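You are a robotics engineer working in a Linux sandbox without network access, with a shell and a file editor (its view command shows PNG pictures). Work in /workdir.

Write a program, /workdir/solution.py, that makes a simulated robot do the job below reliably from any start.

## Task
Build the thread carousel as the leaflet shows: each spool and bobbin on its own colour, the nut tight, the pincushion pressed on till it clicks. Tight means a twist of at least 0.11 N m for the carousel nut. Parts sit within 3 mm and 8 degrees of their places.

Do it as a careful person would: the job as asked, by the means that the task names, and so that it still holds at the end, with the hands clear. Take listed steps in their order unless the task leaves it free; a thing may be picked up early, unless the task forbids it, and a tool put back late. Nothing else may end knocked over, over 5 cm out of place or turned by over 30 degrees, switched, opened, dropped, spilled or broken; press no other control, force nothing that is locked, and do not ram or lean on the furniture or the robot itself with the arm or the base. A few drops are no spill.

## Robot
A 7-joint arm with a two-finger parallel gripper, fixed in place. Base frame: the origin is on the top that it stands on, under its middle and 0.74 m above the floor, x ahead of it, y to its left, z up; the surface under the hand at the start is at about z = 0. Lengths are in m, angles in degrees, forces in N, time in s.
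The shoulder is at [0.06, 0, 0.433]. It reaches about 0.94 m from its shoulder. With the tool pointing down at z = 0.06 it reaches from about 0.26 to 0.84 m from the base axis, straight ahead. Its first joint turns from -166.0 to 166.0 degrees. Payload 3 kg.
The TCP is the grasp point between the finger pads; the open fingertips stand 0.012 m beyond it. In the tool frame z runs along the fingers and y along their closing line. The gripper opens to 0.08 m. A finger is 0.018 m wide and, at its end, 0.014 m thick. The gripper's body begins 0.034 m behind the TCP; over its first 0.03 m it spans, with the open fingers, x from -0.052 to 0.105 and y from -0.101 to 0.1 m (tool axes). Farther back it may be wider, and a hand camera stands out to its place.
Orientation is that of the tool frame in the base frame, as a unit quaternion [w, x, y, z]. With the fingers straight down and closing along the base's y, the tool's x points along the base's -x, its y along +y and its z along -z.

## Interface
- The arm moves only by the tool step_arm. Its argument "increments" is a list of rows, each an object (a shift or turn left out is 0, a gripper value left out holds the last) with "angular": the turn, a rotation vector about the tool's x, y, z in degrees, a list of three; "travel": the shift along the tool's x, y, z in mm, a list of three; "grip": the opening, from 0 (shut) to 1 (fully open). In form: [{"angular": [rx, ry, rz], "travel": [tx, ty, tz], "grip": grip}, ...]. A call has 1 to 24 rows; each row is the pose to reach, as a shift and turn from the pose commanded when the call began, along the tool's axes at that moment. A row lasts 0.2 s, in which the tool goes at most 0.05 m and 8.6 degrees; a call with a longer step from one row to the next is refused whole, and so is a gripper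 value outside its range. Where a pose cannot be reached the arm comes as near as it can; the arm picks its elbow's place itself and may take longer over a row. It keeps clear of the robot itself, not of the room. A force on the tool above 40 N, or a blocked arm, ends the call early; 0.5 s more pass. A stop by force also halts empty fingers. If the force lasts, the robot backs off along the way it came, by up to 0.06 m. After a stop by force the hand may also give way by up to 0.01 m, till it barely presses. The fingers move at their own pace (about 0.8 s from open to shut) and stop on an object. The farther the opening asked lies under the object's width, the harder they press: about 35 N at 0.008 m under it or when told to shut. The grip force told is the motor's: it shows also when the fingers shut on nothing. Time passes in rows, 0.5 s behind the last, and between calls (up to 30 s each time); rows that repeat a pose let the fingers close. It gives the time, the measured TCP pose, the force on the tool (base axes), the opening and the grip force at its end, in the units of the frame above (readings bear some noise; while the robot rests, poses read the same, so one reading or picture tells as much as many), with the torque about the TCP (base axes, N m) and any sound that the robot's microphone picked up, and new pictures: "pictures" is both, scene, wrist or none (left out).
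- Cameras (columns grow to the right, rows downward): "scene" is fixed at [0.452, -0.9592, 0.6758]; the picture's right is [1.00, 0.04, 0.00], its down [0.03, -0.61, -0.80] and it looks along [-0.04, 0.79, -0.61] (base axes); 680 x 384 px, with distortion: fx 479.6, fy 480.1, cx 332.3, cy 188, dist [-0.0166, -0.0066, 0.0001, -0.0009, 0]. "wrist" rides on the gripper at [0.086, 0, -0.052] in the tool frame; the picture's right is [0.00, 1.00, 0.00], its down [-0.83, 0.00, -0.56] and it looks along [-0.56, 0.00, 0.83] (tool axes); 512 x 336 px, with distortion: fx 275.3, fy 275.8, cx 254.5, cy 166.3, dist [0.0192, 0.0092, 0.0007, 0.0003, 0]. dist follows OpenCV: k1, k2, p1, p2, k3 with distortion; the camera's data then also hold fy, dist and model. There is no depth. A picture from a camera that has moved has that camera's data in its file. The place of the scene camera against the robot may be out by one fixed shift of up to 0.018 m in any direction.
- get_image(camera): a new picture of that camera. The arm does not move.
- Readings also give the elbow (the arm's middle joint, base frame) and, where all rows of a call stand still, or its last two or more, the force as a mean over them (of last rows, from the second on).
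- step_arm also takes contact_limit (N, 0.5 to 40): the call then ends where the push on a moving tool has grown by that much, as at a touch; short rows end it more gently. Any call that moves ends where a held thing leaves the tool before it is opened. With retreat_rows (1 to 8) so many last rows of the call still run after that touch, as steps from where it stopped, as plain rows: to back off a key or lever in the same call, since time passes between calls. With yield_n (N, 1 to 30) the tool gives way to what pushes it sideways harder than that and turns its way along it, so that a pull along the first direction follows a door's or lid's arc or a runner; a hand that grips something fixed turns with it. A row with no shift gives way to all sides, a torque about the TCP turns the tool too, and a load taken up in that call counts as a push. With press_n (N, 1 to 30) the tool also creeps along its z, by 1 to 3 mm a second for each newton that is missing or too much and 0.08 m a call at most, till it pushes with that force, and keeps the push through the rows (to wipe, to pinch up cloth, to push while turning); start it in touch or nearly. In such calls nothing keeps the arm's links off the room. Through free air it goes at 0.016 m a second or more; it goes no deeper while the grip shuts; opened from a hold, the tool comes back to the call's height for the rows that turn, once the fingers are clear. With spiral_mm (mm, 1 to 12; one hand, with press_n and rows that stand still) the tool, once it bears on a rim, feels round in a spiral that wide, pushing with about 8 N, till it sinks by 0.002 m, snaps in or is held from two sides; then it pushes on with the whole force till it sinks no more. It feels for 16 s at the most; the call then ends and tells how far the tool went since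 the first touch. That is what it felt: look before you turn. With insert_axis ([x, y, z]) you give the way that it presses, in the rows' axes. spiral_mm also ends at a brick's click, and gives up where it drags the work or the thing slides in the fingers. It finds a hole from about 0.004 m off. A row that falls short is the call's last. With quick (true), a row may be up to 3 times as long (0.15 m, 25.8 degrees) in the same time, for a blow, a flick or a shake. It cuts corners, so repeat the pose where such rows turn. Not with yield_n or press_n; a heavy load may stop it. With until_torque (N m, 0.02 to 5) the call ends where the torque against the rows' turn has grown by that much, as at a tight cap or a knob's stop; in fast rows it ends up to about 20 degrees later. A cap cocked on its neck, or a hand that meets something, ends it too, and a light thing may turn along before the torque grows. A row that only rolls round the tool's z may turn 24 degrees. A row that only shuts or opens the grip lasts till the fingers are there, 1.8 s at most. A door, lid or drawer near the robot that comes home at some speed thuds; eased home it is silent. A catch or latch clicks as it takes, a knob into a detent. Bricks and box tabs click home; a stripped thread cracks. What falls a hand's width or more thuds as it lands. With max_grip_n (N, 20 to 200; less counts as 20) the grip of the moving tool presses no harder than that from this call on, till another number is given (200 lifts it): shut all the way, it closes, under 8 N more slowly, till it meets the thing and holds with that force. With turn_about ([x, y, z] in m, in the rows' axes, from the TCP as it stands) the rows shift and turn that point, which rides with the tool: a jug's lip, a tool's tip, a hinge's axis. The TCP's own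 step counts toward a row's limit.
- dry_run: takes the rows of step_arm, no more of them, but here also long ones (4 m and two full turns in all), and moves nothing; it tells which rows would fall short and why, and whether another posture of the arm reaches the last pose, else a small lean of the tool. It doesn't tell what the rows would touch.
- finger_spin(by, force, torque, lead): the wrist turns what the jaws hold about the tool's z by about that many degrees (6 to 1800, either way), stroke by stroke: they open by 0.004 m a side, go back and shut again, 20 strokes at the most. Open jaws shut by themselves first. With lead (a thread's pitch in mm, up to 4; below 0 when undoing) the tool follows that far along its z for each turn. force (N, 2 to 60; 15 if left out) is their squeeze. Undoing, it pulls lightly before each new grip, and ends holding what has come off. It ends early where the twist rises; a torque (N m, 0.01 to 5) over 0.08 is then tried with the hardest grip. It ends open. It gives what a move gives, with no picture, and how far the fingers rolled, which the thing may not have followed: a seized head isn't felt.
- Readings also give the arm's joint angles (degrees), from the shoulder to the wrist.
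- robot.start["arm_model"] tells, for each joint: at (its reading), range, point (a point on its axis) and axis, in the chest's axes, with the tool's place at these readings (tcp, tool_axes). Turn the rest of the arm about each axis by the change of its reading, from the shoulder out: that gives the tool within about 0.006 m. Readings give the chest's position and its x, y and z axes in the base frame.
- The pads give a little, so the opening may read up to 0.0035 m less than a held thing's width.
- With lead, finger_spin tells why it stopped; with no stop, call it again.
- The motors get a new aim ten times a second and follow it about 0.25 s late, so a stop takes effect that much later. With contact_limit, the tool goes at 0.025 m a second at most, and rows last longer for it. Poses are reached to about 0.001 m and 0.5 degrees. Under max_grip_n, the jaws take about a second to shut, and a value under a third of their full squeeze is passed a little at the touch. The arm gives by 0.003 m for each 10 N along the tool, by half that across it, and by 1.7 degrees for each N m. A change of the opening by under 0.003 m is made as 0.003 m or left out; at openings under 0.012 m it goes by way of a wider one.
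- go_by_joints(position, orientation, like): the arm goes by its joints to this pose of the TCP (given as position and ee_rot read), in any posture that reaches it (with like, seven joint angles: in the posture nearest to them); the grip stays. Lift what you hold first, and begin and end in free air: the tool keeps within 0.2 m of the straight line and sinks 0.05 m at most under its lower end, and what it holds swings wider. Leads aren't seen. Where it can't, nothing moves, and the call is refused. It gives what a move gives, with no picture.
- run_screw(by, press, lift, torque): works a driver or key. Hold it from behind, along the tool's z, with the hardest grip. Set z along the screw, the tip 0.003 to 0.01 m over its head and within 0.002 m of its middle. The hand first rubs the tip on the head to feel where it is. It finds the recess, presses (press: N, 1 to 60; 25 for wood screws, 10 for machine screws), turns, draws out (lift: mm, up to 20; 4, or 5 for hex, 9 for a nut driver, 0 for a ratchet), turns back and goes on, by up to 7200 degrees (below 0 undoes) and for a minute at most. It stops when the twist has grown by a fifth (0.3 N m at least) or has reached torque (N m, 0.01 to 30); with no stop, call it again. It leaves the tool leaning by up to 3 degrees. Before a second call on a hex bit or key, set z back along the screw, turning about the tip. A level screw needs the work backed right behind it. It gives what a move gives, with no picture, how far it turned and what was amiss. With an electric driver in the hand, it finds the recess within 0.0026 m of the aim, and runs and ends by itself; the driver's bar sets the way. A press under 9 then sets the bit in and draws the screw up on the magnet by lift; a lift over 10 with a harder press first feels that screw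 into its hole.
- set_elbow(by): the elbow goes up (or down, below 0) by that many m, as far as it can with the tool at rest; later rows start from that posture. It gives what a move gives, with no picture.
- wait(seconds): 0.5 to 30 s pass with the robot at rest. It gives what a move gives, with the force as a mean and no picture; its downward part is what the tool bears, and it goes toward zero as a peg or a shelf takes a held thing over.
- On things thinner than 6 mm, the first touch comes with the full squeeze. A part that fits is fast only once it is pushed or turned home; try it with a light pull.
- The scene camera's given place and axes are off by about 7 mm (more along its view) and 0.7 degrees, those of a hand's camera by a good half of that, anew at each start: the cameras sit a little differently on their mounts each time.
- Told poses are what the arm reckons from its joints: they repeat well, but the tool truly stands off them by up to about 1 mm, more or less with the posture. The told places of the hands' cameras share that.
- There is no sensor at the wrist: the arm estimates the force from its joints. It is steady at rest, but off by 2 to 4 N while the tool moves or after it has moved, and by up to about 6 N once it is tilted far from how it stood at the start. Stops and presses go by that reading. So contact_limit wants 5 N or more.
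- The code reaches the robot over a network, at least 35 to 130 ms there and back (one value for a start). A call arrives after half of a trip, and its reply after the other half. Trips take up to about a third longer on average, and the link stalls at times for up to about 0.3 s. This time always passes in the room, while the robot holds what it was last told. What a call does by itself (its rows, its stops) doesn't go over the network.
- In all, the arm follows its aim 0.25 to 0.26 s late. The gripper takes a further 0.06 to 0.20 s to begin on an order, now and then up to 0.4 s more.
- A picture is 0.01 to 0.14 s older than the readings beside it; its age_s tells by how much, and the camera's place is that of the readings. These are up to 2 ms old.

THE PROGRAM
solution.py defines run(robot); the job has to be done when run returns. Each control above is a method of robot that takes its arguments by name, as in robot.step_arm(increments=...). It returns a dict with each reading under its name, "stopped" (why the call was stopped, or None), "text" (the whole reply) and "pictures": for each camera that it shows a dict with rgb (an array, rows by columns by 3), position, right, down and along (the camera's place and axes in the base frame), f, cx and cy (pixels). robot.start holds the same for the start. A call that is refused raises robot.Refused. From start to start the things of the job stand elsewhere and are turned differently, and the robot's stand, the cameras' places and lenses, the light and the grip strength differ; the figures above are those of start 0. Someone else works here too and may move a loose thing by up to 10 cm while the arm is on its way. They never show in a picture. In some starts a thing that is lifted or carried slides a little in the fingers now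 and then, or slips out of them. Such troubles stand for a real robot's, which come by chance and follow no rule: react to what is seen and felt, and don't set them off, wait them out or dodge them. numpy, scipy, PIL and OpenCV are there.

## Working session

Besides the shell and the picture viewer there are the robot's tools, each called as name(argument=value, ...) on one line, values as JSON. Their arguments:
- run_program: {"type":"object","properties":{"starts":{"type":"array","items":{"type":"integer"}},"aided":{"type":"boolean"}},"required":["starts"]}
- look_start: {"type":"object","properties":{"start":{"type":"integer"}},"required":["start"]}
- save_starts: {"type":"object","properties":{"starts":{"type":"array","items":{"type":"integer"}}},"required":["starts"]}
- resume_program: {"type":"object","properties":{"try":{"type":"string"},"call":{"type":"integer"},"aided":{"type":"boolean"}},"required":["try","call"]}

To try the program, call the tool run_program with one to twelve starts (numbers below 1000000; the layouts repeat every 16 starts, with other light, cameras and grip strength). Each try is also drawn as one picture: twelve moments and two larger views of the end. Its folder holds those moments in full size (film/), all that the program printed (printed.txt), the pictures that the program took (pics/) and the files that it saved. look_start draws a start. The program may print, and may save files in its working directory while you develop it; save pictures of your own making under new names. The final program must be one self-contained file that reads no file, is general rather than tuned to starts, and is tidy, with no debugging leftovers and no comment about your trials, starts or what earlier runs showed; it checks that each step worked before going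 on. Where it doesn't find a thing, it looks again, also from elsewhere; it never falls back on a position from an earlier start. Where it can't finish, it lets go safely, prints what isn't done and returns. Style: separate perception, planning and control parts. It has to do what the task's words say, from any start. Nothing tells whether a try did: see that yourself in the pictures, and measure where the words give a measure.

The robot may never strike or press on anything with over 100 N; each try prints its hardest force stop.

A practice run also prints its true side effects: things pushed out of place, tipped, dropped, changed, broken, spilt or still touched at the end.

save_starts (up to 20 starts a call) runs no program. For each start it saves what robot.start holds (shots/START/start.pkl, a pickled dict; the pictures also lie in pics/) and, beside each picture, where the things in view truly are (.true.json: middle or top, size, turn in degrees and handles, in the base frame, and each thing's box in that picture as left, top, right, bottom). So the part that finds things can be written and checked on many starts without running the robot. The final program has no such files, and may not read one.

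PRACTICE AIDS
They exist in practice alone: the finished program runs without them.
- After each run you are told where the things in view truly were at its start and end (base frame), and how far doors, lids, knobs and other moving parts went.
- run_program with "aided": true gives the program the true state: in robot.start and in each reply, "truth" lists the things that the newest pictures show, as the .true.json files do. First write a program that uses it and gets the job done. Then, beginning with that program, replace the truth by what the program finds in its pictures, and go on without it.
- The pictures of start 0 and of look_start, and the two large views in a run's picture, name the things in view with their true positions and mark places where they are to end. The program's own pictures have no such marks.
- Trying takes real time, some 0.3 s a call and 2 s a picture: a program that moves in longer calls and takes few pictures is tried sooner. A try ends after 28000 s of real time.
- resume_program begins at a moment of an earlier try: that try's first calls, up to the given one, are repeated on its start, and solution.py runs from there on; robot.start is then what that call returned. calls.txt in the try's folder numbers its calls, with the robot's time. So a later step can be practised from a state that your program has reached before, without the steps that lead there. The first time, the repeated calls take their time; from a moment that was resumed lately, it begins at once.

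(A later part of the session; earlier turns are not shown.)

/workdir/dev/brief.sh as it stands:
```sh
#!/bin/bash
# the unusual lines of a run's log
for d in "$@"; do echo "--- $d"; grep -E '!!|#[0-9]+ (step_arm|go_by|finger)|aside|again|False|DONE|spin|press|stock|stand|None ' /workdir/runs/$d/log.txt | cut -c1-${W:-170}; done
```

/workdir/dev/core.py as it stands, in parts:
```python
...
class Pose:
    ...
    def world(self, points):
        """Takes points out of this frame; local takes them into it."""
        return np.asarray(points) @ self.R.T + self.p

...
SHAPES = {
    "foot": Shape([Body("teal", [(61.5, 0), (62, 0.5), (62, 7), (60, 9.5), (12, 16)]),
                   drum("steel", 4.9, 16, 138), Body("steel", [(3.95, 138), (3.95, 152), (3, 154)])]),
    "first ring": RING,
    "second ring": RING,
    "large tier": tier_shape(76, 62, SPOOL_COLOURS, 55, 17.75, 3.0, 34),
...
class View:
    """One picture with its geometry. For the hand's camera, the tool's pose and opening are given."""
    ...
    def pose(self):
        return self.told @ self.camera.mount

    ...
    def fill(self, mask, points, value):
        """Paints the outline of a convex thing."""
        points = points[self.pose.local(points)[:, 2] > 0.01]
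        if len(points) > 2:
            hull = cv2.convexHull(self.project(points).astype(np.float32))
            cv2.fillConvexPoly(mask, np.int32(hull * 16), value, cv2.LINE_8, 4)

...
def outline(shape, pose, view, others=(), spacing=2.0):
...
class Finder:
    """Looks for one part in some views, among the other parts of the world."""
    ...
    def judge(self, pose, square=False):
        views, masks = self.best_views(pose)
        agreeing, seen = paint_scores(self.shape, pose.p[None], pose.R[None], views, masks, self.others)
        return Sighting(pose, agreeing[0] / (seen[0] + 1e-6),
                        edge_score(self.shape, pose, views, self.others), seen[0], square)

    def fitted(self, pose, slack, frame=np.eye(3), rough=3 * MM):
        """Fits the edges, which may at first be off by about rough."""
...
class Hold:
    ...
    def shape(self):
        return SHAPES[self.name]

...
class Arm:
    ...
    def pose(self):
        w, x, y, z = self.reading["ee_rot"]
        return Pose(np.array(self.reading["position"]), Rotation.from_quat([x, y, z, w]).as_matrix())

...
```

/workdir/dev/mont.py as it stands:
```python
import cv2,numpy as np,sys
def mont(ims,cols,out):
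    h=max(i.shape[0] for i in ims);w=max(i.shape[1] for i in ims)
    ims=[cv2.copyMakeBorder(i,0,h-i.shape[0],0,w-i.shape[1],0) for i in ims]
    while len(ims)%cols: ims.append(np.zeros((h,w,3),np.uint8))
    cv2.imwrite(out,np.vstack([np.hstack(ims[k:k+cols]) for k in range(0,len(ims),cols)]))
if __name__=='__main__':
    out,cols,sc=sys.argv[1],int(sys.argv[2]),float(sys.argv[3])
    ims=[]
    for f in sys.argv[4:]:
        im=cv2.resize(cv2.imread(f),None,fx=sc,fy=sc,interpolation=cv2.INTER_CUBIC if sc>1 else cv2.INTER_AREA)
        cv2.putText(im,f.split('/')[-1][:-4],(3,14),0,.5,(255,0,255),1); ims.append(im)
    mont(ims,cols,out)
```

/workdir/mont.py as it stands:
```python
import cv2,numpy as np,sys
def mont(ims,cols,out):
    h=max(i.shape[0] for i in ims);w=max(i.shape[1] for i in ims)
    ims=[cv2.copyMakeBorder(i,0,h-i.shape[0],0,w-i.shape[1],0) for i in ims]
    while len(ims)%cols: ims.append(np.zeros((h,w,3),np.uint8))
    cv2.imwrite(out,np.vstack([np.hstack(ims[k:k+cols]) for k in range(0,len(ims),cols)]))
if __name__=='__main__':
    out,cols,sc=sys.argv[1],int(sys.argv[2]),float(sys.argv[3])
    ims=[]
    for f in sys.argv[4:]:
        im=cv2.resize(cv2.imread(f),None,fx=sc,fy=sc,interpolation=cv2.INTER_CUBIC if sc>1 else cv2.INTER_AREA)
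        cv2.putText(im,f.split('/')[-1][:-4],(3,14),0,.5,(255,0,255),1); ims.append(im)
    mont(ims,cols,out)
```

View /workdir/v/a.png

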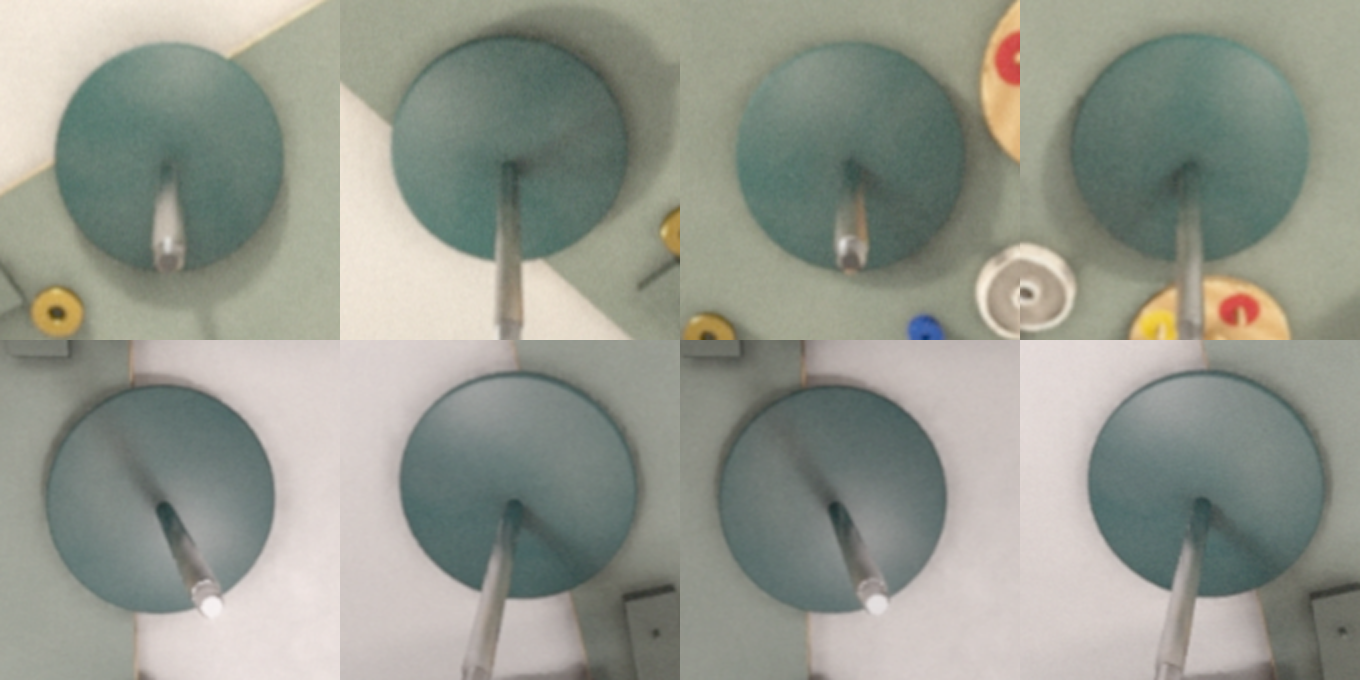

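run_program(starts=[4000,4002,4004,4007,4010,4011,4012,4013,4014,4015])

```text
start 4000: the program ran to its end; ended at 1310 s after 591 calls; force stops 0; side effects: none; picture: runs/044_start4000/film.png
truly, at the start (base frame, m): carousel foot middle [0.472, -0.191, 0.085], turned -45.0 degrees; bearing ring middle [0.457, -0.341, 0.012], turned 150.0 degrees; bearing ring middle [0.5, -0.407, 0.011], turned -33.0 degrees; large tier middle [0.639, -0.265, 0.039], turned -45.0 degrees; cotton spool middle [0.228, -0.122, 0.029], turned 33.0 degrees; cotton spool middle [0.314, -0.181, 0.029], turned -49.0 degrees; cotton spool middle [0.306, -0.113, 0.029], turned -10.0 degrees; cotton spool middle [0.358, -0.135, 0.029], turned 167.0 degrees; cotton spool middle [0.531, -0.105, 0.029], turned -69.0 degrees; small tier middle [0.429, 0.054, 0.026], turned 134.0 degrees; machine bobbin middle [0.65, -0.483, 0.018], turned 47.0 degrees; machine bobbin middle [0.478, -0.377, 0.014], turned 94.0 degrees; machine bobbin middle [0.686, -0.362, 0.014], turned -142.0 degrees; machine bobbin middle [0.729, -0.446, 0.009], turned -7.0 degrees; button dish middle [0.398, -0.284, 0.014], turned -44.0 degrees; carousel nut middle [0.747, -0.356, 0.023], turned -73.0 degrees
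truly, at the end (base frame, m): large tier middle [0.472, -0.191, 0.063], turned -44.0 degrees; cotton spool middle [0.511, -0.151, 0.061], turned 147.0 degrees; cotton spool middle [0.434, -0.23, 0.061], turned -3.0 degrees; cotton spool middle [0.418, -0.177, 0.061], turned -176.0 degrees; cotton spool middle [0.525, -0.204, 0.061], turned -150.0 degrees; cotton spool middle [0.457, -0.138, 0.061], turned -150.0 degrees; cotton spool middle [0.487, -0.243, 0.061], turned -13.0 degrees; small tier middle [0.472, -0.191, 0.12], turned -48.0 degrees; machine bobbin middle [0.448, -0.164, 0.116], turned -54.0 degrees; machine bobbin middle [0.445, -0.215, 0.116], turned -111.0 degrees; machine bobbin middle [0.499, -0.166, 0.116], turned -29.0 degrees; machine bobbin middle [0.496, -0.217, 0.116], turned -168.0 degrees; button dish middle [0.472, -0.191, 0.144], turned 32.0 degrees; carousel nut middle [0.472, -0.191, 0.166], turned 112.0 degrees; round pincushion middle [0.472, -0.191, 0.191], turned 18.0 degrees; carousel project board middle [0.487, -0.177, 0.013], turned -45.0 degrees

start 4002: the program ran to its end; ended at 1441 s after 659 calls; force stops 0; side effects: none; picture: runs/044_start4002/film.png
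truly, at the start (base frame, m): carousel foot middle [0.469, -0.182, 0.085], turned -45.0 degrees; bearing ring middle [0.542, -0.333, 0.012], turned 90.0 degrees; bearing ring middle [0.193, -0.036, 0.012], turned 144.0 degrees; large tier middle [0.635, -0.256, 0.039], turned -45.0 degrees; cotton spool middle [0.289, -0.236, 0.014], turned -37.0 degrees; cotton spool middle [0.407, -0.302, 0.029], turned 30.0 degrees; cotton spool middle [0.26, -0.139, 0.029], turned 113.0 degrees; cotton spool middle [0.372, -0.223, 0.029], turned 56.0 degrees; cotton spool middle [0.28, 0.048, 0.029], turned 54.0 degrees; cotton spool middle [0.369, 0.057, 0.029], turned 53.0 degrees; small tier middle [0.469, -0.033, 0.026], turned -45.0 degrees; machine bobbin middle [0.666, -0.122, 0.006], turned -31.0 degrees; machine bobbin middle [0.53, -0.317, 0.019], turned -153.0 degrees; machine bobbin middle [0.727, -0.356, 0.014], turned -140.0 degrees; machine bobbin middle [0.518, -0.282, 0.014], turned 132.0 degrees; button dish middle [0.564, -0.107, 0.014], turned -45.0 degrees
truly, at the end (base frame, m): large tier middle [0.468, -0.182, 0.063], turned -45.0 degrees; cotton spool middle [0.507, -0.143, 0.061], turned -80.0 degrees; cotton spool middle [0.43, -0.221, 0.061], turned -136.0 degrees; cotton spool middle [0.415, -0.168, 0.061], turned -102.0 degrees; cotton spool middle [0.522, -0.196, 0.061], turned -159.0 degrees; cotton spool middle [0.454, -0.129, 0.061], turned 149.0 degrees; cotton spool middle [0.482, -0.235, 0.061], turned 8.0 degrees; small tier middle [0.468, -0.182, 0.12], turned -44.0 degrees; machine bobbin middle [0.442, -0.156, 0.116], turned -117.0 degrees; machine bobbin middle [0.443, -0.207, 0.116], turned 74.0 degrees; machine bobbin middle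 [0.493, -0.156, 0.116], turned -134.0 degrees; machine bobbin middle [0.494, -0.207, 0.116], turned -142.0 degrees; button dish middle [0.469, -0.182, 0.144], turned -140.0 degrees; carousel nut middle [0.469, -0.182, 0.166], turned 120.0 degrees; round pincushion middle [0.469, -0.182, 0.191], turned 51.0 degrees; carousel project board middle [0.483, -0.168, 0.013], turned -45.0 degrees

start 4004: the program ran to its end; ended at 1190 s after 533 calls; force stops 0; side effects: none; picture: runs/044_start4004/film.png
truly, at the start (base frame, m): carousel foot middle [0.434, -0.284, 0.085], turned -46.0 degrees; bearing ring middle [0.193, -0.107, 0.012], turned -69.0 degrees; bearing ring middle [0.202, -0.238, 0.01], turned 134.0 degrees; large tier middle [0.598, -0.362, 0.039], turned -46.0 degrees; cotton spool middle [0.405, -0.407, 0.029], turned -22.0 degrees; cotton spool middle [0.364, -0.352, 0.029], turned -23.0 degrees; cotton spool middle [0.149, -0.173, 0.029], turned -103.0 degrees; cotton spool middle [0.265, -0.186, 0.029], turned 34.0 degrees; cotton spool middle [0.357, 0.019, 0.029], turned 133.0 degrees; cotton spool middle [0.418, -0.038, 0.029], turned -136.0 degrees; small tier middle [0.437, -0.135, 0.026], turned -46.0 degrees; machine bobbin middle [0.557, -0.466, 0.014], turned -50.0 degrees; machine bobbin middle [0.353, -0.2, 0.014], turned -152.0 degrees; machine bobbin middle [0.324, -0.377, 0.006], turned -92.0 degrees; machine bobbin middle [0.62, -0.605, 0.006], turned 138.0 degrees; button dish middle [0.284, -0.325, 0.012], turned 152.0 degrees
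truly, at the end (base frame, m): carousel foot middle [0.434, -0.284, 0.085], turned -47.0 degrees; large tier middle [0.434, -0.284, 0.063], turned -47.0 degrees; cotton spool middle [0.474, -0.247, 0.061], turned -49.0 degrees; cotton spool middle [0.393, -0.322, 0.061], turned 171.0 degrees; cotton spool middle [0.381, -0.268, 0.061], turned -159.0 degrees; cotton spool middle [0.486, -0.3, 0.061], turned 136.0 degrees; cotton spool middle [0.421, -0.231, 0.061], turned -94.0 degrees; cotton spool middle [0.446, -0.338, 0.061], turned 108.0 degrees; small tier middle [0.433, -0.284, 0.12], turned -47.0 degrees; machine bobbin middle [0.408, -0.258, 0.116], turned 49.0 degrees; machine bobbin middle [0.407, -0.309, 0.116], turned -87.0 degrees; machine bobbin middle [0.459, -0.259, 0.116], turned -70.0 degrees; button dish middle [0.433, -0.284, 0.144], turned 69.0 degrees; carousel nut middle [0.434, -0.284, 0.166], turned 105.0 degrees; round pincushion middle [0.434, -0.284, 0.191], turned 126.0 degrees; carousel project board middle [0.448, -0.27, 0.013], turned -46.0 degrees

start 4007: the program ran to its end; ended at 1278 s after 560 calls; force stops 0; side effects: none; picture: runs/044_start4007/film.png
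truly, at the start (base frame, m): carousel foot middle [0.46, 0.253, 0.085], turned 0.0 degrees; bearing ring middle [0.595, 0.11, 0.008], turned 34.0 degrees; bearing ring middle [0.386, 0.11, 0.008], turned 0.0 degrees; large tier middle [0.63, 0.318, 0.039], turned 0.0 degrees; cotton spool middle [0.271, 0.223, 0.029], turned -1.0 degrees; cotton spool middle [0.166, 0.209, 0.029], turned -150.0 degrees; cotton spool middle [0.201, 0.125, 0.029], turned 154.0 degrees; cotton spool middle [0.331, 0.133, 0.029], turned 126.0 degrees; cotton spool middle [0.16, 0.358, 0.029], turned 102.0 degrees; cotton spool middle [0.26, 0.317, 0.029], turned -63.0 degrees; small tier middle [0.355, 0.358, 0.026], turned 0.0 degrees; machine bobbin middle [0.489, 0.147, 0.014], turned 96.0 degrees; machine bobbin middle [0.606, 0.139, 0.018], turned -177.0 degrees; machine bobbin middle [0.577, 0.429, 0.011], turned 136.0 degrees; machine bobbin middle [0.799, 0.182, 0.014], turned -141.0 degrees; button dish middle [0.506, 0.366, 0.014], turned -107.0 degrees
truly, at the end (base frame, m): large tier middle [0.46, 0.254, 0.063], turned 1.0 degrees; cotton spool middle [0.459, 0.309, 0.061], turned 71.0 degrees; cotton spool middle [0.461, 0.199, 0.061], turned 160.0 degrees; cotton spool middle [0.412, 0.225, 0.061], turned 55.0 degrees; cotton spool middle [0.507, 0.282, 0.061], turned 168.0 degrees; cotton spool middle [0.412, 0.28, 0.061], turned 63.0 degrees; cotton spool middle [0.508, 0.227, 0.061], turned 58.0 degrees; small tier middle [0.459, 0.253, 0.12], turned -1.0 degrees; machine bobbin middle [0.459, 0.218, 0.116], turned 52.0 degrees; machine bobbin middle [0.459, 0.289, 0.116], turned -79.0 degrees; machine bobbin middle [0.495, 0.253, 0.116], turned 49.0 degrees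; button dish middle [0.459, 0.253, 0.144], turned -116.0 degrees; carousel nut middle [0.46, 0.253, 0.166], turned -145.0 degrees; round pincushion middle [0.46, 0.253, 0.191], turned -29.0 degrees; carousel project board middle [0.46, 0.273, 0.013], turned 0.0 degrees; leaflet middle [0.458, 0.576, 0.133], turned 1.0 degrees

start 4010: the program ran to its end; ended at 1324 s after 596 calls; force stops 0; side effects: none; picture: runs/044_start4010/film.png
truly, at the start (base frame, m): carousel foot middle [0.46, 0.253, 0.085], turned 0.0 degrees; bearing ring middle [0.448, 0.109, 0.008], turned 29.0 degrees; bearing ring middle [0.237, 0.124, 0.012], turned -85.0 degrees; large tier middle [0.63, 0.318, 0.039], turned 0.0 degrees; cotton spool middle [0.394, 0.08, 0.014], turned 178.0 degrees; cotton spool middle [0.324, 0.152, 0.029], turned -14.0 degrees; cotton spool middle [0.268, 0.19, 0.029], turned -87.0 degrees; cotton spool middle [0.17, 0.204, 0.029], turned 6.0 degrees; cotton spool middle [0.247, 0.339, 0.029], turned -14.0 degrees; cotton spool middle [0.173, 0.306, 0.029], turned 16.0 degrees; small tier middle [0.355, 0.358, 0.026], turned 0.0 degrees; machine bobbin middle [0.714, 0.136, 0.014], turned -154.0 degrees; machine bobbin middle [0.672, 0.432, 0.01], turned -23.0 degrees; machine bobbin middle [0.551, 0.192, 0.014], turned 19.0 degrees; machine bobbin middle [0.784, 0.342, 0.014], turned -66.0 degrees; button dish middle [0.475, 0.373, 0.014], turned 0.0 degrees
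truly, at the end (base frame, m): large tier middle [0.46, 0.253, 0.063], turned 0.0 degrees; cotton spool middle [0.46, 0.308, 0.061], turned -94.0 degrees; cotton spool middle [0.46, 0.198, 0.061], turned -92.0 degrees; cotton spool middle [0.412, 0.225, 0.061], turned 82.0 degrees; cotton spool middle [0.507, 0.281, 0.061], turned 35.0 degrees; cotton spool middle [0.412, 0.28, 0.061], turned 107.0 degrees; cotton spool middle [0.508, 0.226, 0.061], turned 97.0 degrees; small tier middle [0.46, 0.253, 0.12], turned 0.0 degrees; machine bobbin middle [0.423, 0.253, 0.116], turned 106.0 degrees; machine bobbin middle [0.46, 0.217, 0.116], turned -8.0 degrees; machine bobbin middle [0.459, 0.288, 0.116], turned 117.0 degrees; machine bobbin middle [0.495, 0.253, 0.116], turned 115.0 degrees; button dish middle [0.46, 0.253, 0.144], turned -90.0 degrees; carousel nut middle [0.46, 0.253, 0.166], turned -128.0 degrees; round pincushion middle [0.46, 0.253, 0.191], turned -81.0 degrees; carousel project board middle [0.46, 0.273, 0.013], turned 0.0 degrees

start 4011: the program ran to its end; ended at 1144 s after 464 calls; force stops 0; side effects: none; picture: runs/044_start4011/film.png
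truly, at the start (base frame, m): carousel foot middle [0.1, 0.309, 0.083], turned -83.0 degrees; bearing ring middle [0.244, 0.352, 0.012], turned -117.0 degrees; bearing ring middle [0.238, 0.503, 0.012], turned 175.0 degrees; large tier middle [0.318, 0.17, 0.039], turned -90.0 degrees; cotton spool middle [0.197, 0.559, 0.029], turned -134.0 degrees; cotton spool middle [0.258, 0.453, 0.029], turned 167.0 degrees; cotton spool middle [0.109, 0.441, 0.021], turned -107.0 degrees; cotton spool middle [0.09, 0.513, 0.014], turned -83.0 degrees; cotton spool middle [0.388, 0.641, 0.029], turned 16.0 degrees; cotton spool middle [0.305, 0.64, 0.029], turned 176.0 degrees; small tier middle [0.358, 0.445, 0.026], turned -90.0 degrees; machine bobbin middle [0.433, 0.166, 0.01], turned 62.0 degrees; machine bobbin middle [0.44, 0.059, 0.01], turned 96.0 degrees; machine bobbin middle [0.234, 0.068, 0.014], turned 96.0 degrees; machine bobbin middle [0.259, 0.315, 0.014], turned -82.0 degrees; button dish middle [0.373, 0.325, 0.014], turned -90.0 degrees
truly, at the end (base frame, m): carousel foot middle [0.194, 0.379, 0.085], turned -166.0 degrees; bearing ring middle [0.302, 0.548, 0.011], turned -29.0 degrees; bearing ring middle [0.194, 0.379, 0.027], turned 115.0 degrees; large tier middle [0.311, 0.197, 0.038], turned -95.0 degrees; cotton spool middle [0.197, 0.559, 0.029], turned -134.0 degrees; cotton spool middle [0.258, 0.453, 0.028], turned 167.0 degrees; cotton spool middle [0.109, 0.441, 0.021], turned -107.0 degrees; cotton spool middle [0.09, 0.513, 0.014], turned -83.0 degrees; cotton spool middle [0.388, 0.641, 0.028], turned 16.0 degrees; cotton spool middle [0.305, 0.64, 0.028], turned 176.0 degrees; small tier middle [0.358, 0.445, 0.025], turned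 -90.0 degrees; machine bobbin middle [0.435, 0.165, 0.006], turned 60.0 degrees; machine bobbin middle [0.44, 0.059, 0.01], turned 96.0 degrees; machine bobbin middle [0.234, 0.068, 0.013], turned 96.0 degrees; machine bobbin middle [0.259, 0.315, 0.013], turned -82.0 degrees; button dish middle [0.373, 0.325, 0.013], turned -90.0 degrees

start 4012: the program ran to its end; ended at 1317 s after 587 calls; force stops 0; side effects: none; picture: runs/044_start4012/film.png
truly, at the start (base frame, m): carousel foot middle [0.455, 0.181, 0.085], turned 22.0 degrees; bearing ring middle [0.279, 0.108, 0.008], turned 172.0 degrees; bearing ring middle [0.332, 0.253, 0.012], turned 101.0 degrees; large tier middle [0.63, 0.318, 0.039], turned 0.0 degrees; cotton spool middle [0.323, 0.166, 0.029], turned 24.0 degrees; cotton spool middle [0.165, 0.195, 0.029], turned 69.0 degrees; cotton spool middle [0.251, 0.227, 0.029], turned -132.0 degrees; cotton spool middle [0.214, 0.084, 0.014], turned 170.0 degrees; cotton spool middle [0.227, 0.282, 0.029], turned 81.0 degrees; cotton spool middle [0.273, 0.405, 0.029], turned -177.0 degrees; small tier middle [0.366, 0.39, 0.026], turned -91.0 degrees; machine bobbin middle [0.734, 0.32, 0.014], turned 130.0 degrees; machine bobbin middle [0.79, 0.408, 0.014], turned 141.0 degrees; machine bobbin middle [0.819, 0.153, 0.01], turned -146.0 degrees; machine bobbin middle [0.73, 0.273, 0.014], turned -171.0 degrees; button dish middle [0.475, 0.373, 0.014], turned 0.0 degrees
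truly, at the end (base frame, m): carousel foot middle [0.455, 0.181, 0.085], turned 22.0 degrees; large tier middle [0.455, 0.181, 0.063], turned 0.0 degrees; cotton spool middle [0.455, 0.236, 0.061], turned 113.0 degrees; cotton spool middle [0.454, 0.126, 0.061], turned 39.0 degrees; cotton spool middle [0.407, 0.154, 0.061], turned 47.0 degrees; cotton spool middle [0.502, 0.209, 0.061], turned -95.0 degrees; cotton spool middle [0.407, 0.208, 0.061], turned -10.0 degrees; cotton spool middle [0.502, 0.153, 0.061], turned 74.0 degrees; small tier middle [0.455, 0.181, 0.12], turned 2.0 degrees; machine bobbin middle [0.418, 0.179, 0.116], turned 90.0 degrees; machine bobbin middle [0.456, 0.145, 0.116], turned -116.0 degrees; machine bobbin middle [0.454, 0.217, 0.116], turned 125.0 degrees; machine bobbin middle [0.49, 0.181, 0.116], turned -30.0 degrees; button dish middle [0.455, 0.181, 0.144], turned 160.0 degrees; carousel nut middle [0.455, 0.181, 0.166], turned -9.0 degrees; round pincushion middle [0.455, 0.181, 0.191], turned -104.0 degrees

start 4013: the program ran to its end; ended at 1400 s after 630 calls; force stops 0; side effects: none; picture: runs/044_start4013/film.png
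truly, at the start (base frame, m): carousel foot middle [0.51, 0.203, 0.085], turned 0.0 degrees; bearing ring middle [0.338, 0.084, 0.012], turned -164.0 degrees; bearing ring middle [0.497, 0.088, 0.012], turned -66.0 degrees; large tier middle [0.68, 0.268, 0.039], turned 0.0 degrees; cotton spool middle [0.437, 0.058, 0.021], turned -105.0 degrees; cotton spool middle [0.222, 0.11, 0.029], turned -103.0 degrees; cotton spool middle [0.573, 0.103, 0.029], turned -44.0 degrees; cotton spool middle [0.396, 0.169, 0.029], turned 111.0 degrees; cotton spool middle [0.325, 0.259, 0.029], turned 0.0 degrees; cotton spool middle [0.237, 0.307, 0.029], turned -122.0 degrees; small tier middle [0.405, 0.308, 0.026], turned 0.0 degrees; machine bobbin middle [0.673, 0.39, 0.01], turned -174.0 degrees; machine bobbin middle [0.769, 0.06, 0.006], turned -147.0 degrees; machine bobbin middle [0.565, 0.349, 0.014], turned -147.0 degrees; machine bobbin middle [0.73, 0.089, 0.014], turned -13.0 degrees; button dish middle [0.525, 0.323, 0.014], turned 0.0 degrees
truly, at the end (base frame, m): large tier middle [0.51, 0.203, 0.063], turned 1.0 degrees; cotton spool middle [0.509, 0.258, 0.061], turned -38.0 degrees; cotton spool middle [0.511, 0.148, 0.061], turned -173.0 degrees; cotton spool middle [0.463, 0.175, 0.061], turned -164.0 degrees; cotton spool middle [0.557, 0.231, 0.061], turned 132.0 degrees; cotton spool middle [0.462, 0.23, 0.061], turned 90.0 degrees; cotton spool middle [0.558, 0.177, 0.061], turned 138.0 degrees; small tier middle [0.51, 0.203, 0.12], turned -2.0 degrees; machine bobbin middle [0.474, 0.205, 0.116], turned -70.0 degrees; machine bobbin middle [0.508, 0.168, 0.116], turned -150.0 degrees; machine bobbin middle [0.511, 0.24, 0.116], turned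 -169.0 degrees; machine bobbin middle [0.546, 0.202, 0.116], turned 47.0 degrees; button dish middle [0.51, 0.203, 0.144], turned -100.0 degrees; carousel nut middle [0.51, 0.203, 0.166], turned -113.0 degrees; round pincushion middle [0.51, 0.203, 0.191], turned -107.0 degrees; carousel project board middle [0.51, 0.223, 0.013], turned 0.0 degrees

start 4014: the program ran to its end; ended at 1356 s after 601 calls; force stops 0; side effects: none; picture: runs/044_start4014/film.png
truly, at the start (base frame, m): carousel foot middle [0.487, 0.262, 0.085], turned 0.0 degrees; bearing ring middle [0.23, 0.147, 0.012], turned -25.0 degrees; bearing ring middle [0.291, 0.238, 0.012], turned -155.0 degrees; large tier middle [0.657, 0.326, 0.039], turned 0.0 degrees; cotton spool middle [0.577, 0.167, 0.029], turned -28.0 degrees; cotton spool middle [0.449, 0.161, 0.029], turned 86.0 degrees; cotton spool middle [0.344, 0.114, 0.021], turned -38.0 degrees; cotton spool middle [0.212, 0.211, 0.029], turned 179.0 degrees; cotton spool middle [0.349, 0.272, 0.029], turned 74.0 degrees; cotton spool middle [0.24, 0.38, 0.029], turned -149.0 degrees; small tier middle [0.382, 0.367, 0.026], turned 0.0 degrees; machine bobbin middle [0.272, 0.118, 0.01], turned 0.0 degrees; machine bobbin middle [0.686, 0.217, 0.014], turned -112.0 degrees; machine bobbin middle [0.764, 0.237, 0.014], turned 144.0 degrees; machine bobbin middle [0.817, 0.192, 0.018], turned 57.0 degrees; button dish middle [0.502, 0.382, 0.014], turned 0.0 degrees
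truly, at the end (base frame, m): large tier middle [0.488, 0.262, 0.063], turned 1.0 degrees; cotton spool middle [0.487, 0.317, 0.061], turned -78.0 degrees; cotton spool middle [0.489, 0.207, 0.061], turned -63.0 degrees; cotton spool middle [0.441, 0.234, 0.061], turned 154.0 degrees; cotton spool middle [0.535, 0.29, 0.061], turned 160.0 degrees; cotton spool middle [0.44, 0.288, 0.061], turned -65.0 degrees; cotton spool middle [0.535, 0.235, 0.061], turned -159.0 degrees; small tier middle [0.487, 0.262, 0.12], turned 2.0 degrees; machine bobbin middle [0.451, 0.26, 0.116], turned -174.0 degrees; machine bobbin middle [0.488, 0.225, 0.116], turned -111.0 degrees; machine bobbin middle [0.485, 0.298, 0.116], turned 7.0 degrees; machine bobbin middle [0.523, 0.263, 0.116], turned -104.0 degrees; button dish middle [0.487, 0.261, 0.144], turned -4.0 degrees; carousel nut middle [0.487, 0.262, 0.166], turned -138.0 degrees; round pincushion middle [0.487, 0.262, 0.191], turned 57.0 degrees; carousel project board middle [0.487, 0.282, 0.013], turned 0.0 degrees

start 4015: the program ran to its end; ended at 1292 s after 573 calls; force stops 0; side effects: none; picture: runs/044_start4015/film.png
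truly, at the start (base frame, m): carousel foot middle [0.452, 0.156, 0.085], turned 88.0 degrees; bearing ring middle [0.309, 0.2, 0.012], turned -99.0 degrees; bearing ring middle [0.553, 0.199, 0.012], turned 126.0 degrees; large tier middle [0.63, 0.318, 0.039], turned 0.0 degrees; cotton spool middle [0.267, 0.086, 0.014], turned -1.0 degrees; cotton spool middle [0.202, 0.104, 0.024], turned 92.0 degrees; cotton spool middle [0.253, 0.182, 0.029], turned 55.0 degrees; cotton spool middle [0.25, 0.248, 0.029], turned -60.0 degrees; cotton spool middle [0.217, 0.409, 0.029], turned 118.0 degrees; cotton spool middle [0.133, 0.353, 0.029], turned -73.0 degrees; small tier middle [0.355, 0.358, 0.026], turned 0.0 degrees; machine bobbin middle [0.516, 0.324, 0.014], turned 48.0 degrees; machine bobbin middle [0.804, 0.283, 0.014], turned -145.0 degrees; machine bobbin middle [0.686, 0.196, 0.014], turned -120.0 degrees; machine bobbin middle [0.743, 0.297, 0.014], turned 31.0 degrees; button dish middle [0.475, 0.373, 0.014], turned 0.0 degrees
truly, at the end (base frame, m): carousel foot middle [0.43, 0.255, 0.085], turned -2.0 degrees; large tier middle [0.43, 0.255, 0.062], turned -1.0 degrees; cotton spool middle [0.432, 0.31, 0.06], turned -31.0 degrees; cotton spool middle [0.429, 0.2, 0.06], turned -27.0 degrees; cotton spool middle [0.382, 0.229, 0.06], turned -166.0 degrees; cotton spool middle [0.478, 0.281, 0.06], turned -50.0 degrees; cotton spool middle [0.477, 0.227, 0.06], turned 116.0 degrees; small tier middle [0.431, 0.254, 0.119], turned 1.0 degrees; machine bobbin middle [0.431, 0.219, 0.115], turned -66.0 degrees; machine bobbin middle [0.431, 0.29, 0.115], turned -146.0 degrees; machine bobbin middle [0.467, 0.255, 0.115], turned -78.0 degrees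; button dish middle [0.431, 0.255, 0.143], turned 150.0 degrees; carousel nut middle [0.43, 0.255, 0.166], turned -73.0 degrees; round pincushion middle [0.43, 0.255, 0.19], turned 159.0 degrees; carousel project board middle [0.46, 0.273, 0.012], turned 0.0 degrees; leaflet middle [0.38, 0.579, 0.133], turned -1.0 degrees
```

```bash
cd /workdir; W=130 dev/brief.sh $(ls runs | grep 044_ | grep -v 4011) | grep -vE ' spin | press|finger_spin|stock|stand|heard: (thud|snap)|DONE'; cut -c1-170 runs/044_start4011/log.txt | head -120
```

```text
--- 044_start4000
 173 == aside second ring #33
 407    #189 step_arm stopped: stopped in row 6: the held thing left the tool; the commanded pose is now the measured one heard: N
 407 !! yellow spool: the yellow spool slipped out of the fingers
1391 == aside pincushion #546
--- 044_start4002
 181 == aside red bobbin #35
 266  find again yellow bobbin #92
 270  found again yellow bobbin [ 518.7 -282.3   13.8]
 287  confirm None None #100
 287 !! large tier: the large tier has moved
 620 == aside second ring #324
 726 !! second ring: go_by_joints was refused: it found no way there; nothing moved
1057 == aside nut #551
1090 == aside nut #572
--- 044_start4004
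 388  find again green bobbin #181
 392  found again green bobbin [ 324.4 -377.5    5.9]
--- 044_start4007
 562 !! second ring: the second ring slipped out of the fingers
 895    #434 step_arm stopped: stopped in row 5: the held thing left the tool; the commanded pose is now the measured one heard: N
 896 !! blue bobbin: the blue bobbin slipped out of the fingers
--- 044_start4010
 170 == aside nut #33
 957 == aside nut #495
1349 == aside pincushion #551
--- 044_start4012
 355 == aside yellow spool #156
1301 == aside pincushion #523
1337    #552 go_by_joints stopped: the held thing left the tool; the commanded pose is now the measured one heard: None F [-1.3, 0
1338 !! pincushion: the pincushion slipped out of the fingers
--- 044_start4013
 258  confirm None None #72
 258 !! large tier: the large tier has moved
 908 == aside nut #488
 956 == aside nut #508
 988 == aside nut #527
1368 == aside pincushion #584
--- 044_start4014
 331    #137 go_by_joints stopped: the held thing left the tool; the commanded pose is now the measured one heard: None F [0.6, 0.
 331 !! orange spool: the orange spool slipped out of the fingers
 757 == aside blue bobbin #419
 884 == aside nut #498
1282 == aside pincushion #555
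--- 044_start4015
 162 == aside foot #33
 192 == aside red spool #52
 174 stock #29 mount [-1.9 -2.4  3.5]
 174 == stand #29
 183  inspect foot [ 99.9 308.7  83.3] tilt 6 err -
 183 == aside second ring #33
 187  inspect second ring [244.5 351.3  10.5] tilt 2 err -
 189  pick psi 2  c0.4(y-37 p0 r0 o43)
 191  confirm [-0.4 -0.1  1.4] - #41
 202  in hand [ 0.2 -0.2 11.4] told [-0.5  0.   0.2] d [0. 0. 0.] psi 0.2 y 0.0 p0.92 e0.80 s2.1 o28.6 err - #49
 204  let go at [303.  546.9  12.1] F [-0.2, 1.1, 0.3] #50
 205 == stand #52
 208  inspect foot [ 99.7 308.4  83.2] tilt 6 err -
 208 == aside foot #56
 210  pick psi 23  c0.5(y139 p28 r0 o23)
 212  confirm [ 0.2  0.4 -0. ] - #60
 224  in hand [-23.   -0.2  48.4] told [ 0.  -0.4  0.5] d [-2.6  0.6 -0.2] psi 25.5 y 0.1 p0.51 e0.77 s1.1 o9.8 err - #68
 228  let go at [194.8 378.8  87.1] F [0.4, 0.1, -10.2] #69
 230 == stand #71
 235  inspect foot [194.2 377.8  85. ] tilt 0 err -
 259 == first ring #75
 266  inspect first ring [238.4 502.6  11.2] tilt 1 err -
 271  pick psi 0  c0.1(y134 p0 r0 o43)
 273  confirm [ 0.3 -0.1  0.6] - #84
 279  thread c0.8(y74 p0 r0 o37) #88
 284  in hand [-0.  -0.1 10.3] told [ 0.4  0.  -0.2] d [0. 0. 0.] psi 0.4 y 0.0 p0.87 e0.60 s2.0 o28.6 err - #93
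 284  carrier True p0.60 e0.80 s1.1 yaw -69.1 err -
 287  in hand [-0.  -0.1 10.3] told [-0.3  0.2 -0.4] d [0. 0. 0.] psi 0.4 y 0.0 p0.84 e0.59 s2.0 o28.6 err - #95
 287  carrier True p0.61 e0.78 s1.1 yaw -67.4 err -
 293  lower (0, 0) end 98.0 got 98.0 rise 138.0  #97
 293  let go at [194.8 377.9 125.6] F [0.1, 0.4, -0.4] #97
 294    #98 step_arm stopped:  heard: thud F [0.3, 0.4, 0.1] 
 298  carrier True p0.62 e0.80 s1.8 yaw -72.2 err -
 298  seated True p0.79 e0.73 s4.3 off [ 0.   0.2 -0.9] err - #105
 298 == large tier #105
 303  inspect large tier [317.8 169.9  39.1] tilt 0 err -
 318  pick psi -10  c0.4(y-142 p-10 r0 o38)
 322  confirm [ 0.2  0.  -0.2] - #115
 338 !! large tier: the foot is not where it was
 350  in hand [ 3.7 -0.2 24.5] told [-0.7 -0.3  0.1] d [-0.1  0.  -0.5] psi -9.2 y -0.2 p0.46 e0.23 s1.7 o25.1 err - #130
 354  let go at [310.6 196.6  40.7] F [-0.3, 0.3, -0.1] #131
 360  inspect foot [194.4 378.3  85. ] tilt 0 err -
 376 == large tier #137
 382  inspect large tier [309.7 196.2  38.7] tilt 0 err -
 392  pick psi -10  c0.4(y-141 p-10 r0 o38)
 395  confirm [ 0.2  0.  -0.1] - #145
 413 !! large tier: the foot is not where it was
 420  in hand [ 5.1 -0.2 24.5] told [ 0.  -0.4  0.1] d [0. 0. 0.] psi -9.9 y -0.1 p0.76 e0.83 s1.7 o25.1 err - #160
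 424  let go at [310.9 197.1  39.2] F [0.3, -0.6, 0.0] #161
 429  inspect foot [194.  378.2  85. ] tilt 0 err -
 446 == large tier #167
 454  inspect large tier [310.7 197.   38.8] tilt 0 err -
 466  pick psi -10  c0.3(y-137 p-10 r0 o38)
 470  confirm [ 0.2 -0.1 -0.1] - #175
 485 !! large tier: the foot is not where it was
 496  in hand [ 4.2 -0.2 25. ] told [0.6 0.1 0. ] d [0. 0. 0.] psi -9.8 y -0.2 p0.62 e0.28 s1.7 o25.1 err - #190
 499  let go at [310.8 197.1  39.6] F [-0.3, 0.5, -0.1] #191
 505  inspect foot [194.4 378.1  85. ] tilt 0 err -
 531 == large tier #197
 538  inspect large tier [310.2 196.7  39. ] tilt 0 err -
 560  pick psi -10  c0.4(y-134 p-10 r0 o38)
 564  confirm [ 0.1  0.  -0.1] - #205
 578 !! large tier: the foot is not where it was
 591  in hand [ 4.1 -0.3 25.3] told [-0.2  0.2  0.3] d [-0.1 -0.1  0.4] psi -8.7 y -0.2 p0.58 e0.30 s1.8 o25.1 err - #220
 595  let go at [310.7 196.6  38.7] F [-1.2, -1.1, 2.0] #221
 602  inspect foot [194.5 377.9  85. ] tilt 0 err -
 622 == large tier #227
 630  inspect large tier [310.  195.9  39. ] tilt 0 err -
 655  pick psi -10  c0.4(y-134 p-10 r0 o38)
 660  confirm [ 0.2  0.1 -0.1] - #235
 676 !! large tier: the foot is not where it was
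 687  in hand [ 5.  -0.3 25.3] told [-0.3 -0.   0.1] d [-0.1 -0.   0.7] psi -8.4 y -0.2 p0.46 e0.28 s1.8 o25.1 err - #250
 692  let go at [310.9 196.4  38.9] F [0.3, 0.7, 0.6] #251
 700  inspect foot [194.2 378.   85. ] tilt 0 err -
 718 == large tier #257
 726  inspect large tier [309.8 195.6  39. ] tilt 0 err -
 745  pick psi -10  c0.4(y-141 p-10 r0 o38)
 750  confirm [ 0.2  0.1 -0.2] - #265
 764 !! large tier: the foot is not where it was
 771  in hand [ 4.6 -0.3 24.5] told [-0.1  0.4 -0.2] d [0. 0. 0.] psi -9.8 y 0.1 p0.79 e0.57 s1.7 o25.1 err - #280
 775  let go at [311.7 197.2  39.5] F [-0.5, -0.8, -0.1] #281
 782  inspect foot [194.2 377.9  85. ] tilt 0 err -
 810 == large tier #287
 818  inspect large tier [311.4 197.1  39. ] tilt 0 err -
 828  pick psi -10  c0.3(y-135 p-10 r0 o38)
 834  confirm [ 0.1  0.  -0. ] - #295
 852 !! large tier: the foot is not where it was
 864  in hand [ 4.1 -0.3 25.2] told [ 0.2  0.3 -0.1] d [0. 0. 0.] psi -10.1 y -0.1 p0.56 e0.24 s1.7 o25.1 err - #310
 868  let go at [311.6 196.5  39.2] F [0.3, -0.6, -0.2] #311
 876  inspect foot [194.3 378.2  85. ] tilt 0 err -
 897 == large tier #317
 906  inspect large tier [310.8 196.2  39. ] tilt 0 err -
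 916  pick psi -10  c0.3(y-140 p-10 r0 o38)
 920  confirm [ 0.3  0.1 -0.2] - #325
 937 !! large tier: the foot is not where it was
 946  in hand [ 4.4 -0.3 24.9] told [ 0.7  0.3 -0.4] d [0. 0. 0.] psi -9.8 y -0.1 p0.74 e0.74 s1.7 o25.1 err - #340
 951  let go at [311.2 197.4  39.3] F [0.3, -0.8, -0.6] #341
 958  inspect foot [194.2 377.9  85. ] tilt 0 err -
 970 == large tier #347
 978  inspect large tier [311.2 197.2  39. ] tilt 0 err -
 987  pick psi -10  c0.3(y-135 p-10 r0 o38)
 992  confirm [ 0.   0.  -0.1] - #355
1006 !! large tier: the foot is not where it was
1015  in hand [ 4.6 -0.3 24.9] told [-0.1  0.  -0.4] d [0. 0. 0.] psi -10.0 y -0.1 p0.46 e0.25 s1.8 o25.1 err - #370
1018  let go at [311.5 196.9  39.6] F [-0.3, 0.0, 0.5] #371
1024  inspect foot [194.2 378.3  85. ] tilt 0 err -
1035 == large tier #377
1042  inspect large tier [310.8 196.5  38.9] tilt 0 err -
1050  pick psi -10  c0.3(y-144 p-10 r0 o38)
1053  confirm [ 0.1  0.  -0.1] - #385
1068 !! large tier: the foot is not where it was
1075  in hand [ 4.2 -0.3 25.2] told [ 0.2 -0.4 -0.2] d [0. 0. 0.] psi -9.8 y -0.1 p0.66 e0.26 s1.7 o25.1 err - #400
1079  let go at [311.9 197.1  39.2] F [0.2, -1.2, 0.0] #401
1084  inspect foot [194.2 378.   85. ] tilt 0 err -
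1096 == large tier #407
1103  inspect large tier [311.  196.6  38.8] tilt 0 err -
1110  pick psi -10  c0.3(y-135 p-10 r0 o38)
1114  confirm [ 0.3  0.1 -0.1] - #415
1127 !! large tier: the foot is not where it was
1133  in hand [ 3.7 -0.3 24.7] told [ 0.6 -0.  -0. ] d [0. 0. 0.] psi -9.7 y -0.1 p0.52 e0.27 s1.7 o25.1 err - #430
1137  let go at [311.2 197.1  39.1] F [-0.4, -1.5, 2.8] #431
1143  inspect foot [194.2 377.8  85. ] tilt 0 err -
```

```bash
cd /workdir/dev; cat dv.py | head -40; cat > fip.py <<'E'
from core import *
from dv import *
import pickle,glob,sys
def load(f):
    c=pickle.load(open(f,'rb')); p=dict(c['pic']); p['rgb']=cv2.imdecode(p['rgb'],1); v=View(p,c['cam'],c['pose'],c['opening'])
    if c['held']: v.fill(v.open,(v.tool@c['held'].pose).world(1.05*c['held'].shape.points),0)
    return c,v
ims=[]
for run in sys.argv[1:]:
    cs=[f for f in sorted(glob.glob(f'../runs/{run}/cases/*.pkl')) if 'foot_in_place' in pickle.load(open(f,'rb'))['stack']][:4]
    for a,b in zip(cs[::2],cs[1::2]):
        (c,v),(_,w)=load(a),load(b); W=c['world']; pose=W.parts['foot']
        F=Finder(W,'foot',[v,w],aloft=True); s=F.judge(F.fitted(pose,(2,2,.15,.05,.05,20)))
        print(run,'p%.2f e%.2f s%.2f'%(s.paint,s.edges,s.seen),((s.pose.p-pose.p)*1e3).round(1),['%.2f %.2f %.2f'%(t.paint,t.edges,t.seen) for t in (Finder(W,'foot',[x],aloft=True).judge(s.pose) for x in (v,w))])
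        for x in (v,w):
            im=x.rgb[...,::-1].copy(); im[x.open==0]//=2
            for p in outline(SHAPES['foot'],s.pose,x).pixels: im[int(p[1]),int(p[0])]=(0,0,255)
            ims.append(im)
cv2.imwrite('../v/a.png',np.vstack([np.hstack(ims[:2]),np.hstack(ims[2:4])]))
E
python3 fip.py 044_start4011 $(ls ../runs | grep -E '^0(31|37|44)' | grep -v 4011)
```

```text
from core import *
import json,pickle,glob,time,os,sys
from mont import mont
def load(f,cam,opening=None):
    j=json.load(open(f[:-4]+'.json')); j['rgb']=cv2.imread(f)[...,::-1].copy(); v=View(j,cam,opening); v.name=f; return v
def draw(v,shape,pose,size=240,others=(),label=None,pad=8):
    uv=v.project(pose.world(shape.points)); c=(uv.max(0)+uv.min(0))/2; r=min((uv.max(0)-uv.min(0)).max()/2+pad,300); s=size/2/r
    M=np.array([[s,0,size/2-s*c[0]],[0,s,size/2-s*c[1]]])
    im=cv2.warpAffine(v.rgb[...,::-1],M,(size,size),flags=cv2.INTER_CUBIC)
    for p in (outline(shape,pose,v,others,1.5).pixels-c)*s+size/2: im[int(np.clip(round(p[1]),0,size-1)),int(np.clip(round(p[0]),0,size-1))]=(255,255,0)
    if label: cv2.putText(im,label,(2,11),0,.4,(255,0,255),1)
    return im
044_start4011 p0.00 e0.00 s0.00 [0. 0. 0.] ['0.00 0.00 0.00', '0.00 0.00 0.00']
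044_start4011 p0.00 e0.00 s0.00 [0. 0. 0.] ['0.00 0.00 0.00', '0.00 0.00 0.00']
031_start2000 p0.66 e0.82 s0.81 [-0.3  0.3  0. ] ['0.47 0.82 0.41', '0.84 0.78 0.41']
031_start2001 p0.62 e0.72 s0.66 [-0.3 -0.2  0.1] ['0.57 0.69 0.34', '0.66 0.70 0.32']
031_start2002 p0.67 e0.86 s0.58 [-1.3  0.4  0. ] ['0.86 0.81 0.28', '0.49 0.85 0.30']
031_start2003 p0.64 e0.73 s0.55 [-1.6 -0.1  0. ] ['0.40 0.68 0.28', '0.88 0.73 0.28']
031_start2007 p0.53 e0.68 s0.84 [-0.3 -0.3  0.1] ['0.47 0.62 0.43', '0.59 0.69 0.41']
037_start2004 p0.62 e0.71 s0.62 [-0.  -0.1  0.1] ['0.62 0.73 0.34', '0.62 0.64 0.28']
037_start2008 p0.39 e0.79 s0.50 [-0.6 -0.5  0. ] ['0.39 0.77 0.24', '0.39 0.76 0.26']
037_start2009 p0.76 e0.81 s0.75 [-0.9 -0.6  0. ] ['0.75 0.83 0.38', '0.77 0.75 0.36']
037_start2010 p0.56 e0.55 s0.76 [-0.4  0.3  0.1] ['0.61 0.45 0.36', '0.53 0.61 0.40']
037_start2011 p0.56 e0.68 s1.01 [-0.4 -0.2  0.1] ['0.31 0.67 0.51', '0.82 0.66 0.49']
037_start2013 p0.56 e0.80 s0.68 [-0.1 -0.2  0.1] ['0.38 0.77 0.36', '0.75 0.78 0.32']
037_start2014 p0.38 e0.75 s0.88 [-0.2 -0.4  0.1] ['0.38 0.75 0.45', '0.39 0.72 0.43']
037_start2015 p0.71 e0.81 s0.64 [ 0.3 -0.6  0. ] ['0.64 0.77 0.32', '0.78 0.80 0.32']
037_start3046 p0.52 e0.84 s0.78 [-0.6 -0.4  0.1] ['0.37 0.83 0.38', '0.66 0.81 0.40']
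044_start4000 p0.54 e0.76 s0.76 [-1.  -0.   0.1] ['0.66 0.74 0.36', '0.43 0.73 0.40']
044_start4002 p0.57 e0.86 s0.54 [-0.2  0.7 -0. ] ['0.37 0.83 0.26', '0.76 0.83 0.28']
044_start4004 p0.50 e0.77 s0.59 [-0.4  0.1  0.1] ['0.74 0.75 0.28', '0.28 0.74 0.31']
044_start4007 p0.46 e0.69 s0.70 [0.4 0.4 0.1] ['0.24 0.60 0.34', '0.68 0.74 0.36']
044_start4010 p0.75 e0.80 s0.48 [-1.3  0.1  0.1] ['0.64 0.79 0.22', '0.85 0.76 0.26']
044_start4012 p0.35 e0.85 s0.74 [0.  0.1 0.1] ['0.67 0.84 0.38', '0.02 0.82 0.36']
044_start4013 p0.44 e0.75 s0.95 [-0.4  0.8  0.1] ['0.21 0.72 0.48', '0.67 0.75 0.47']
044_start4014 p0.44 e0.81 s0.63 [-0.6 -0.3  0. ] ['0.66 0.76 0.34', '0.19 0.81 0.30']
044_start4015 p0.76 e0.83 s0.44 [-0.6 -0.9  0. ] ['0.53 0.80 0.22', '1.00 0.79 0.22']
```

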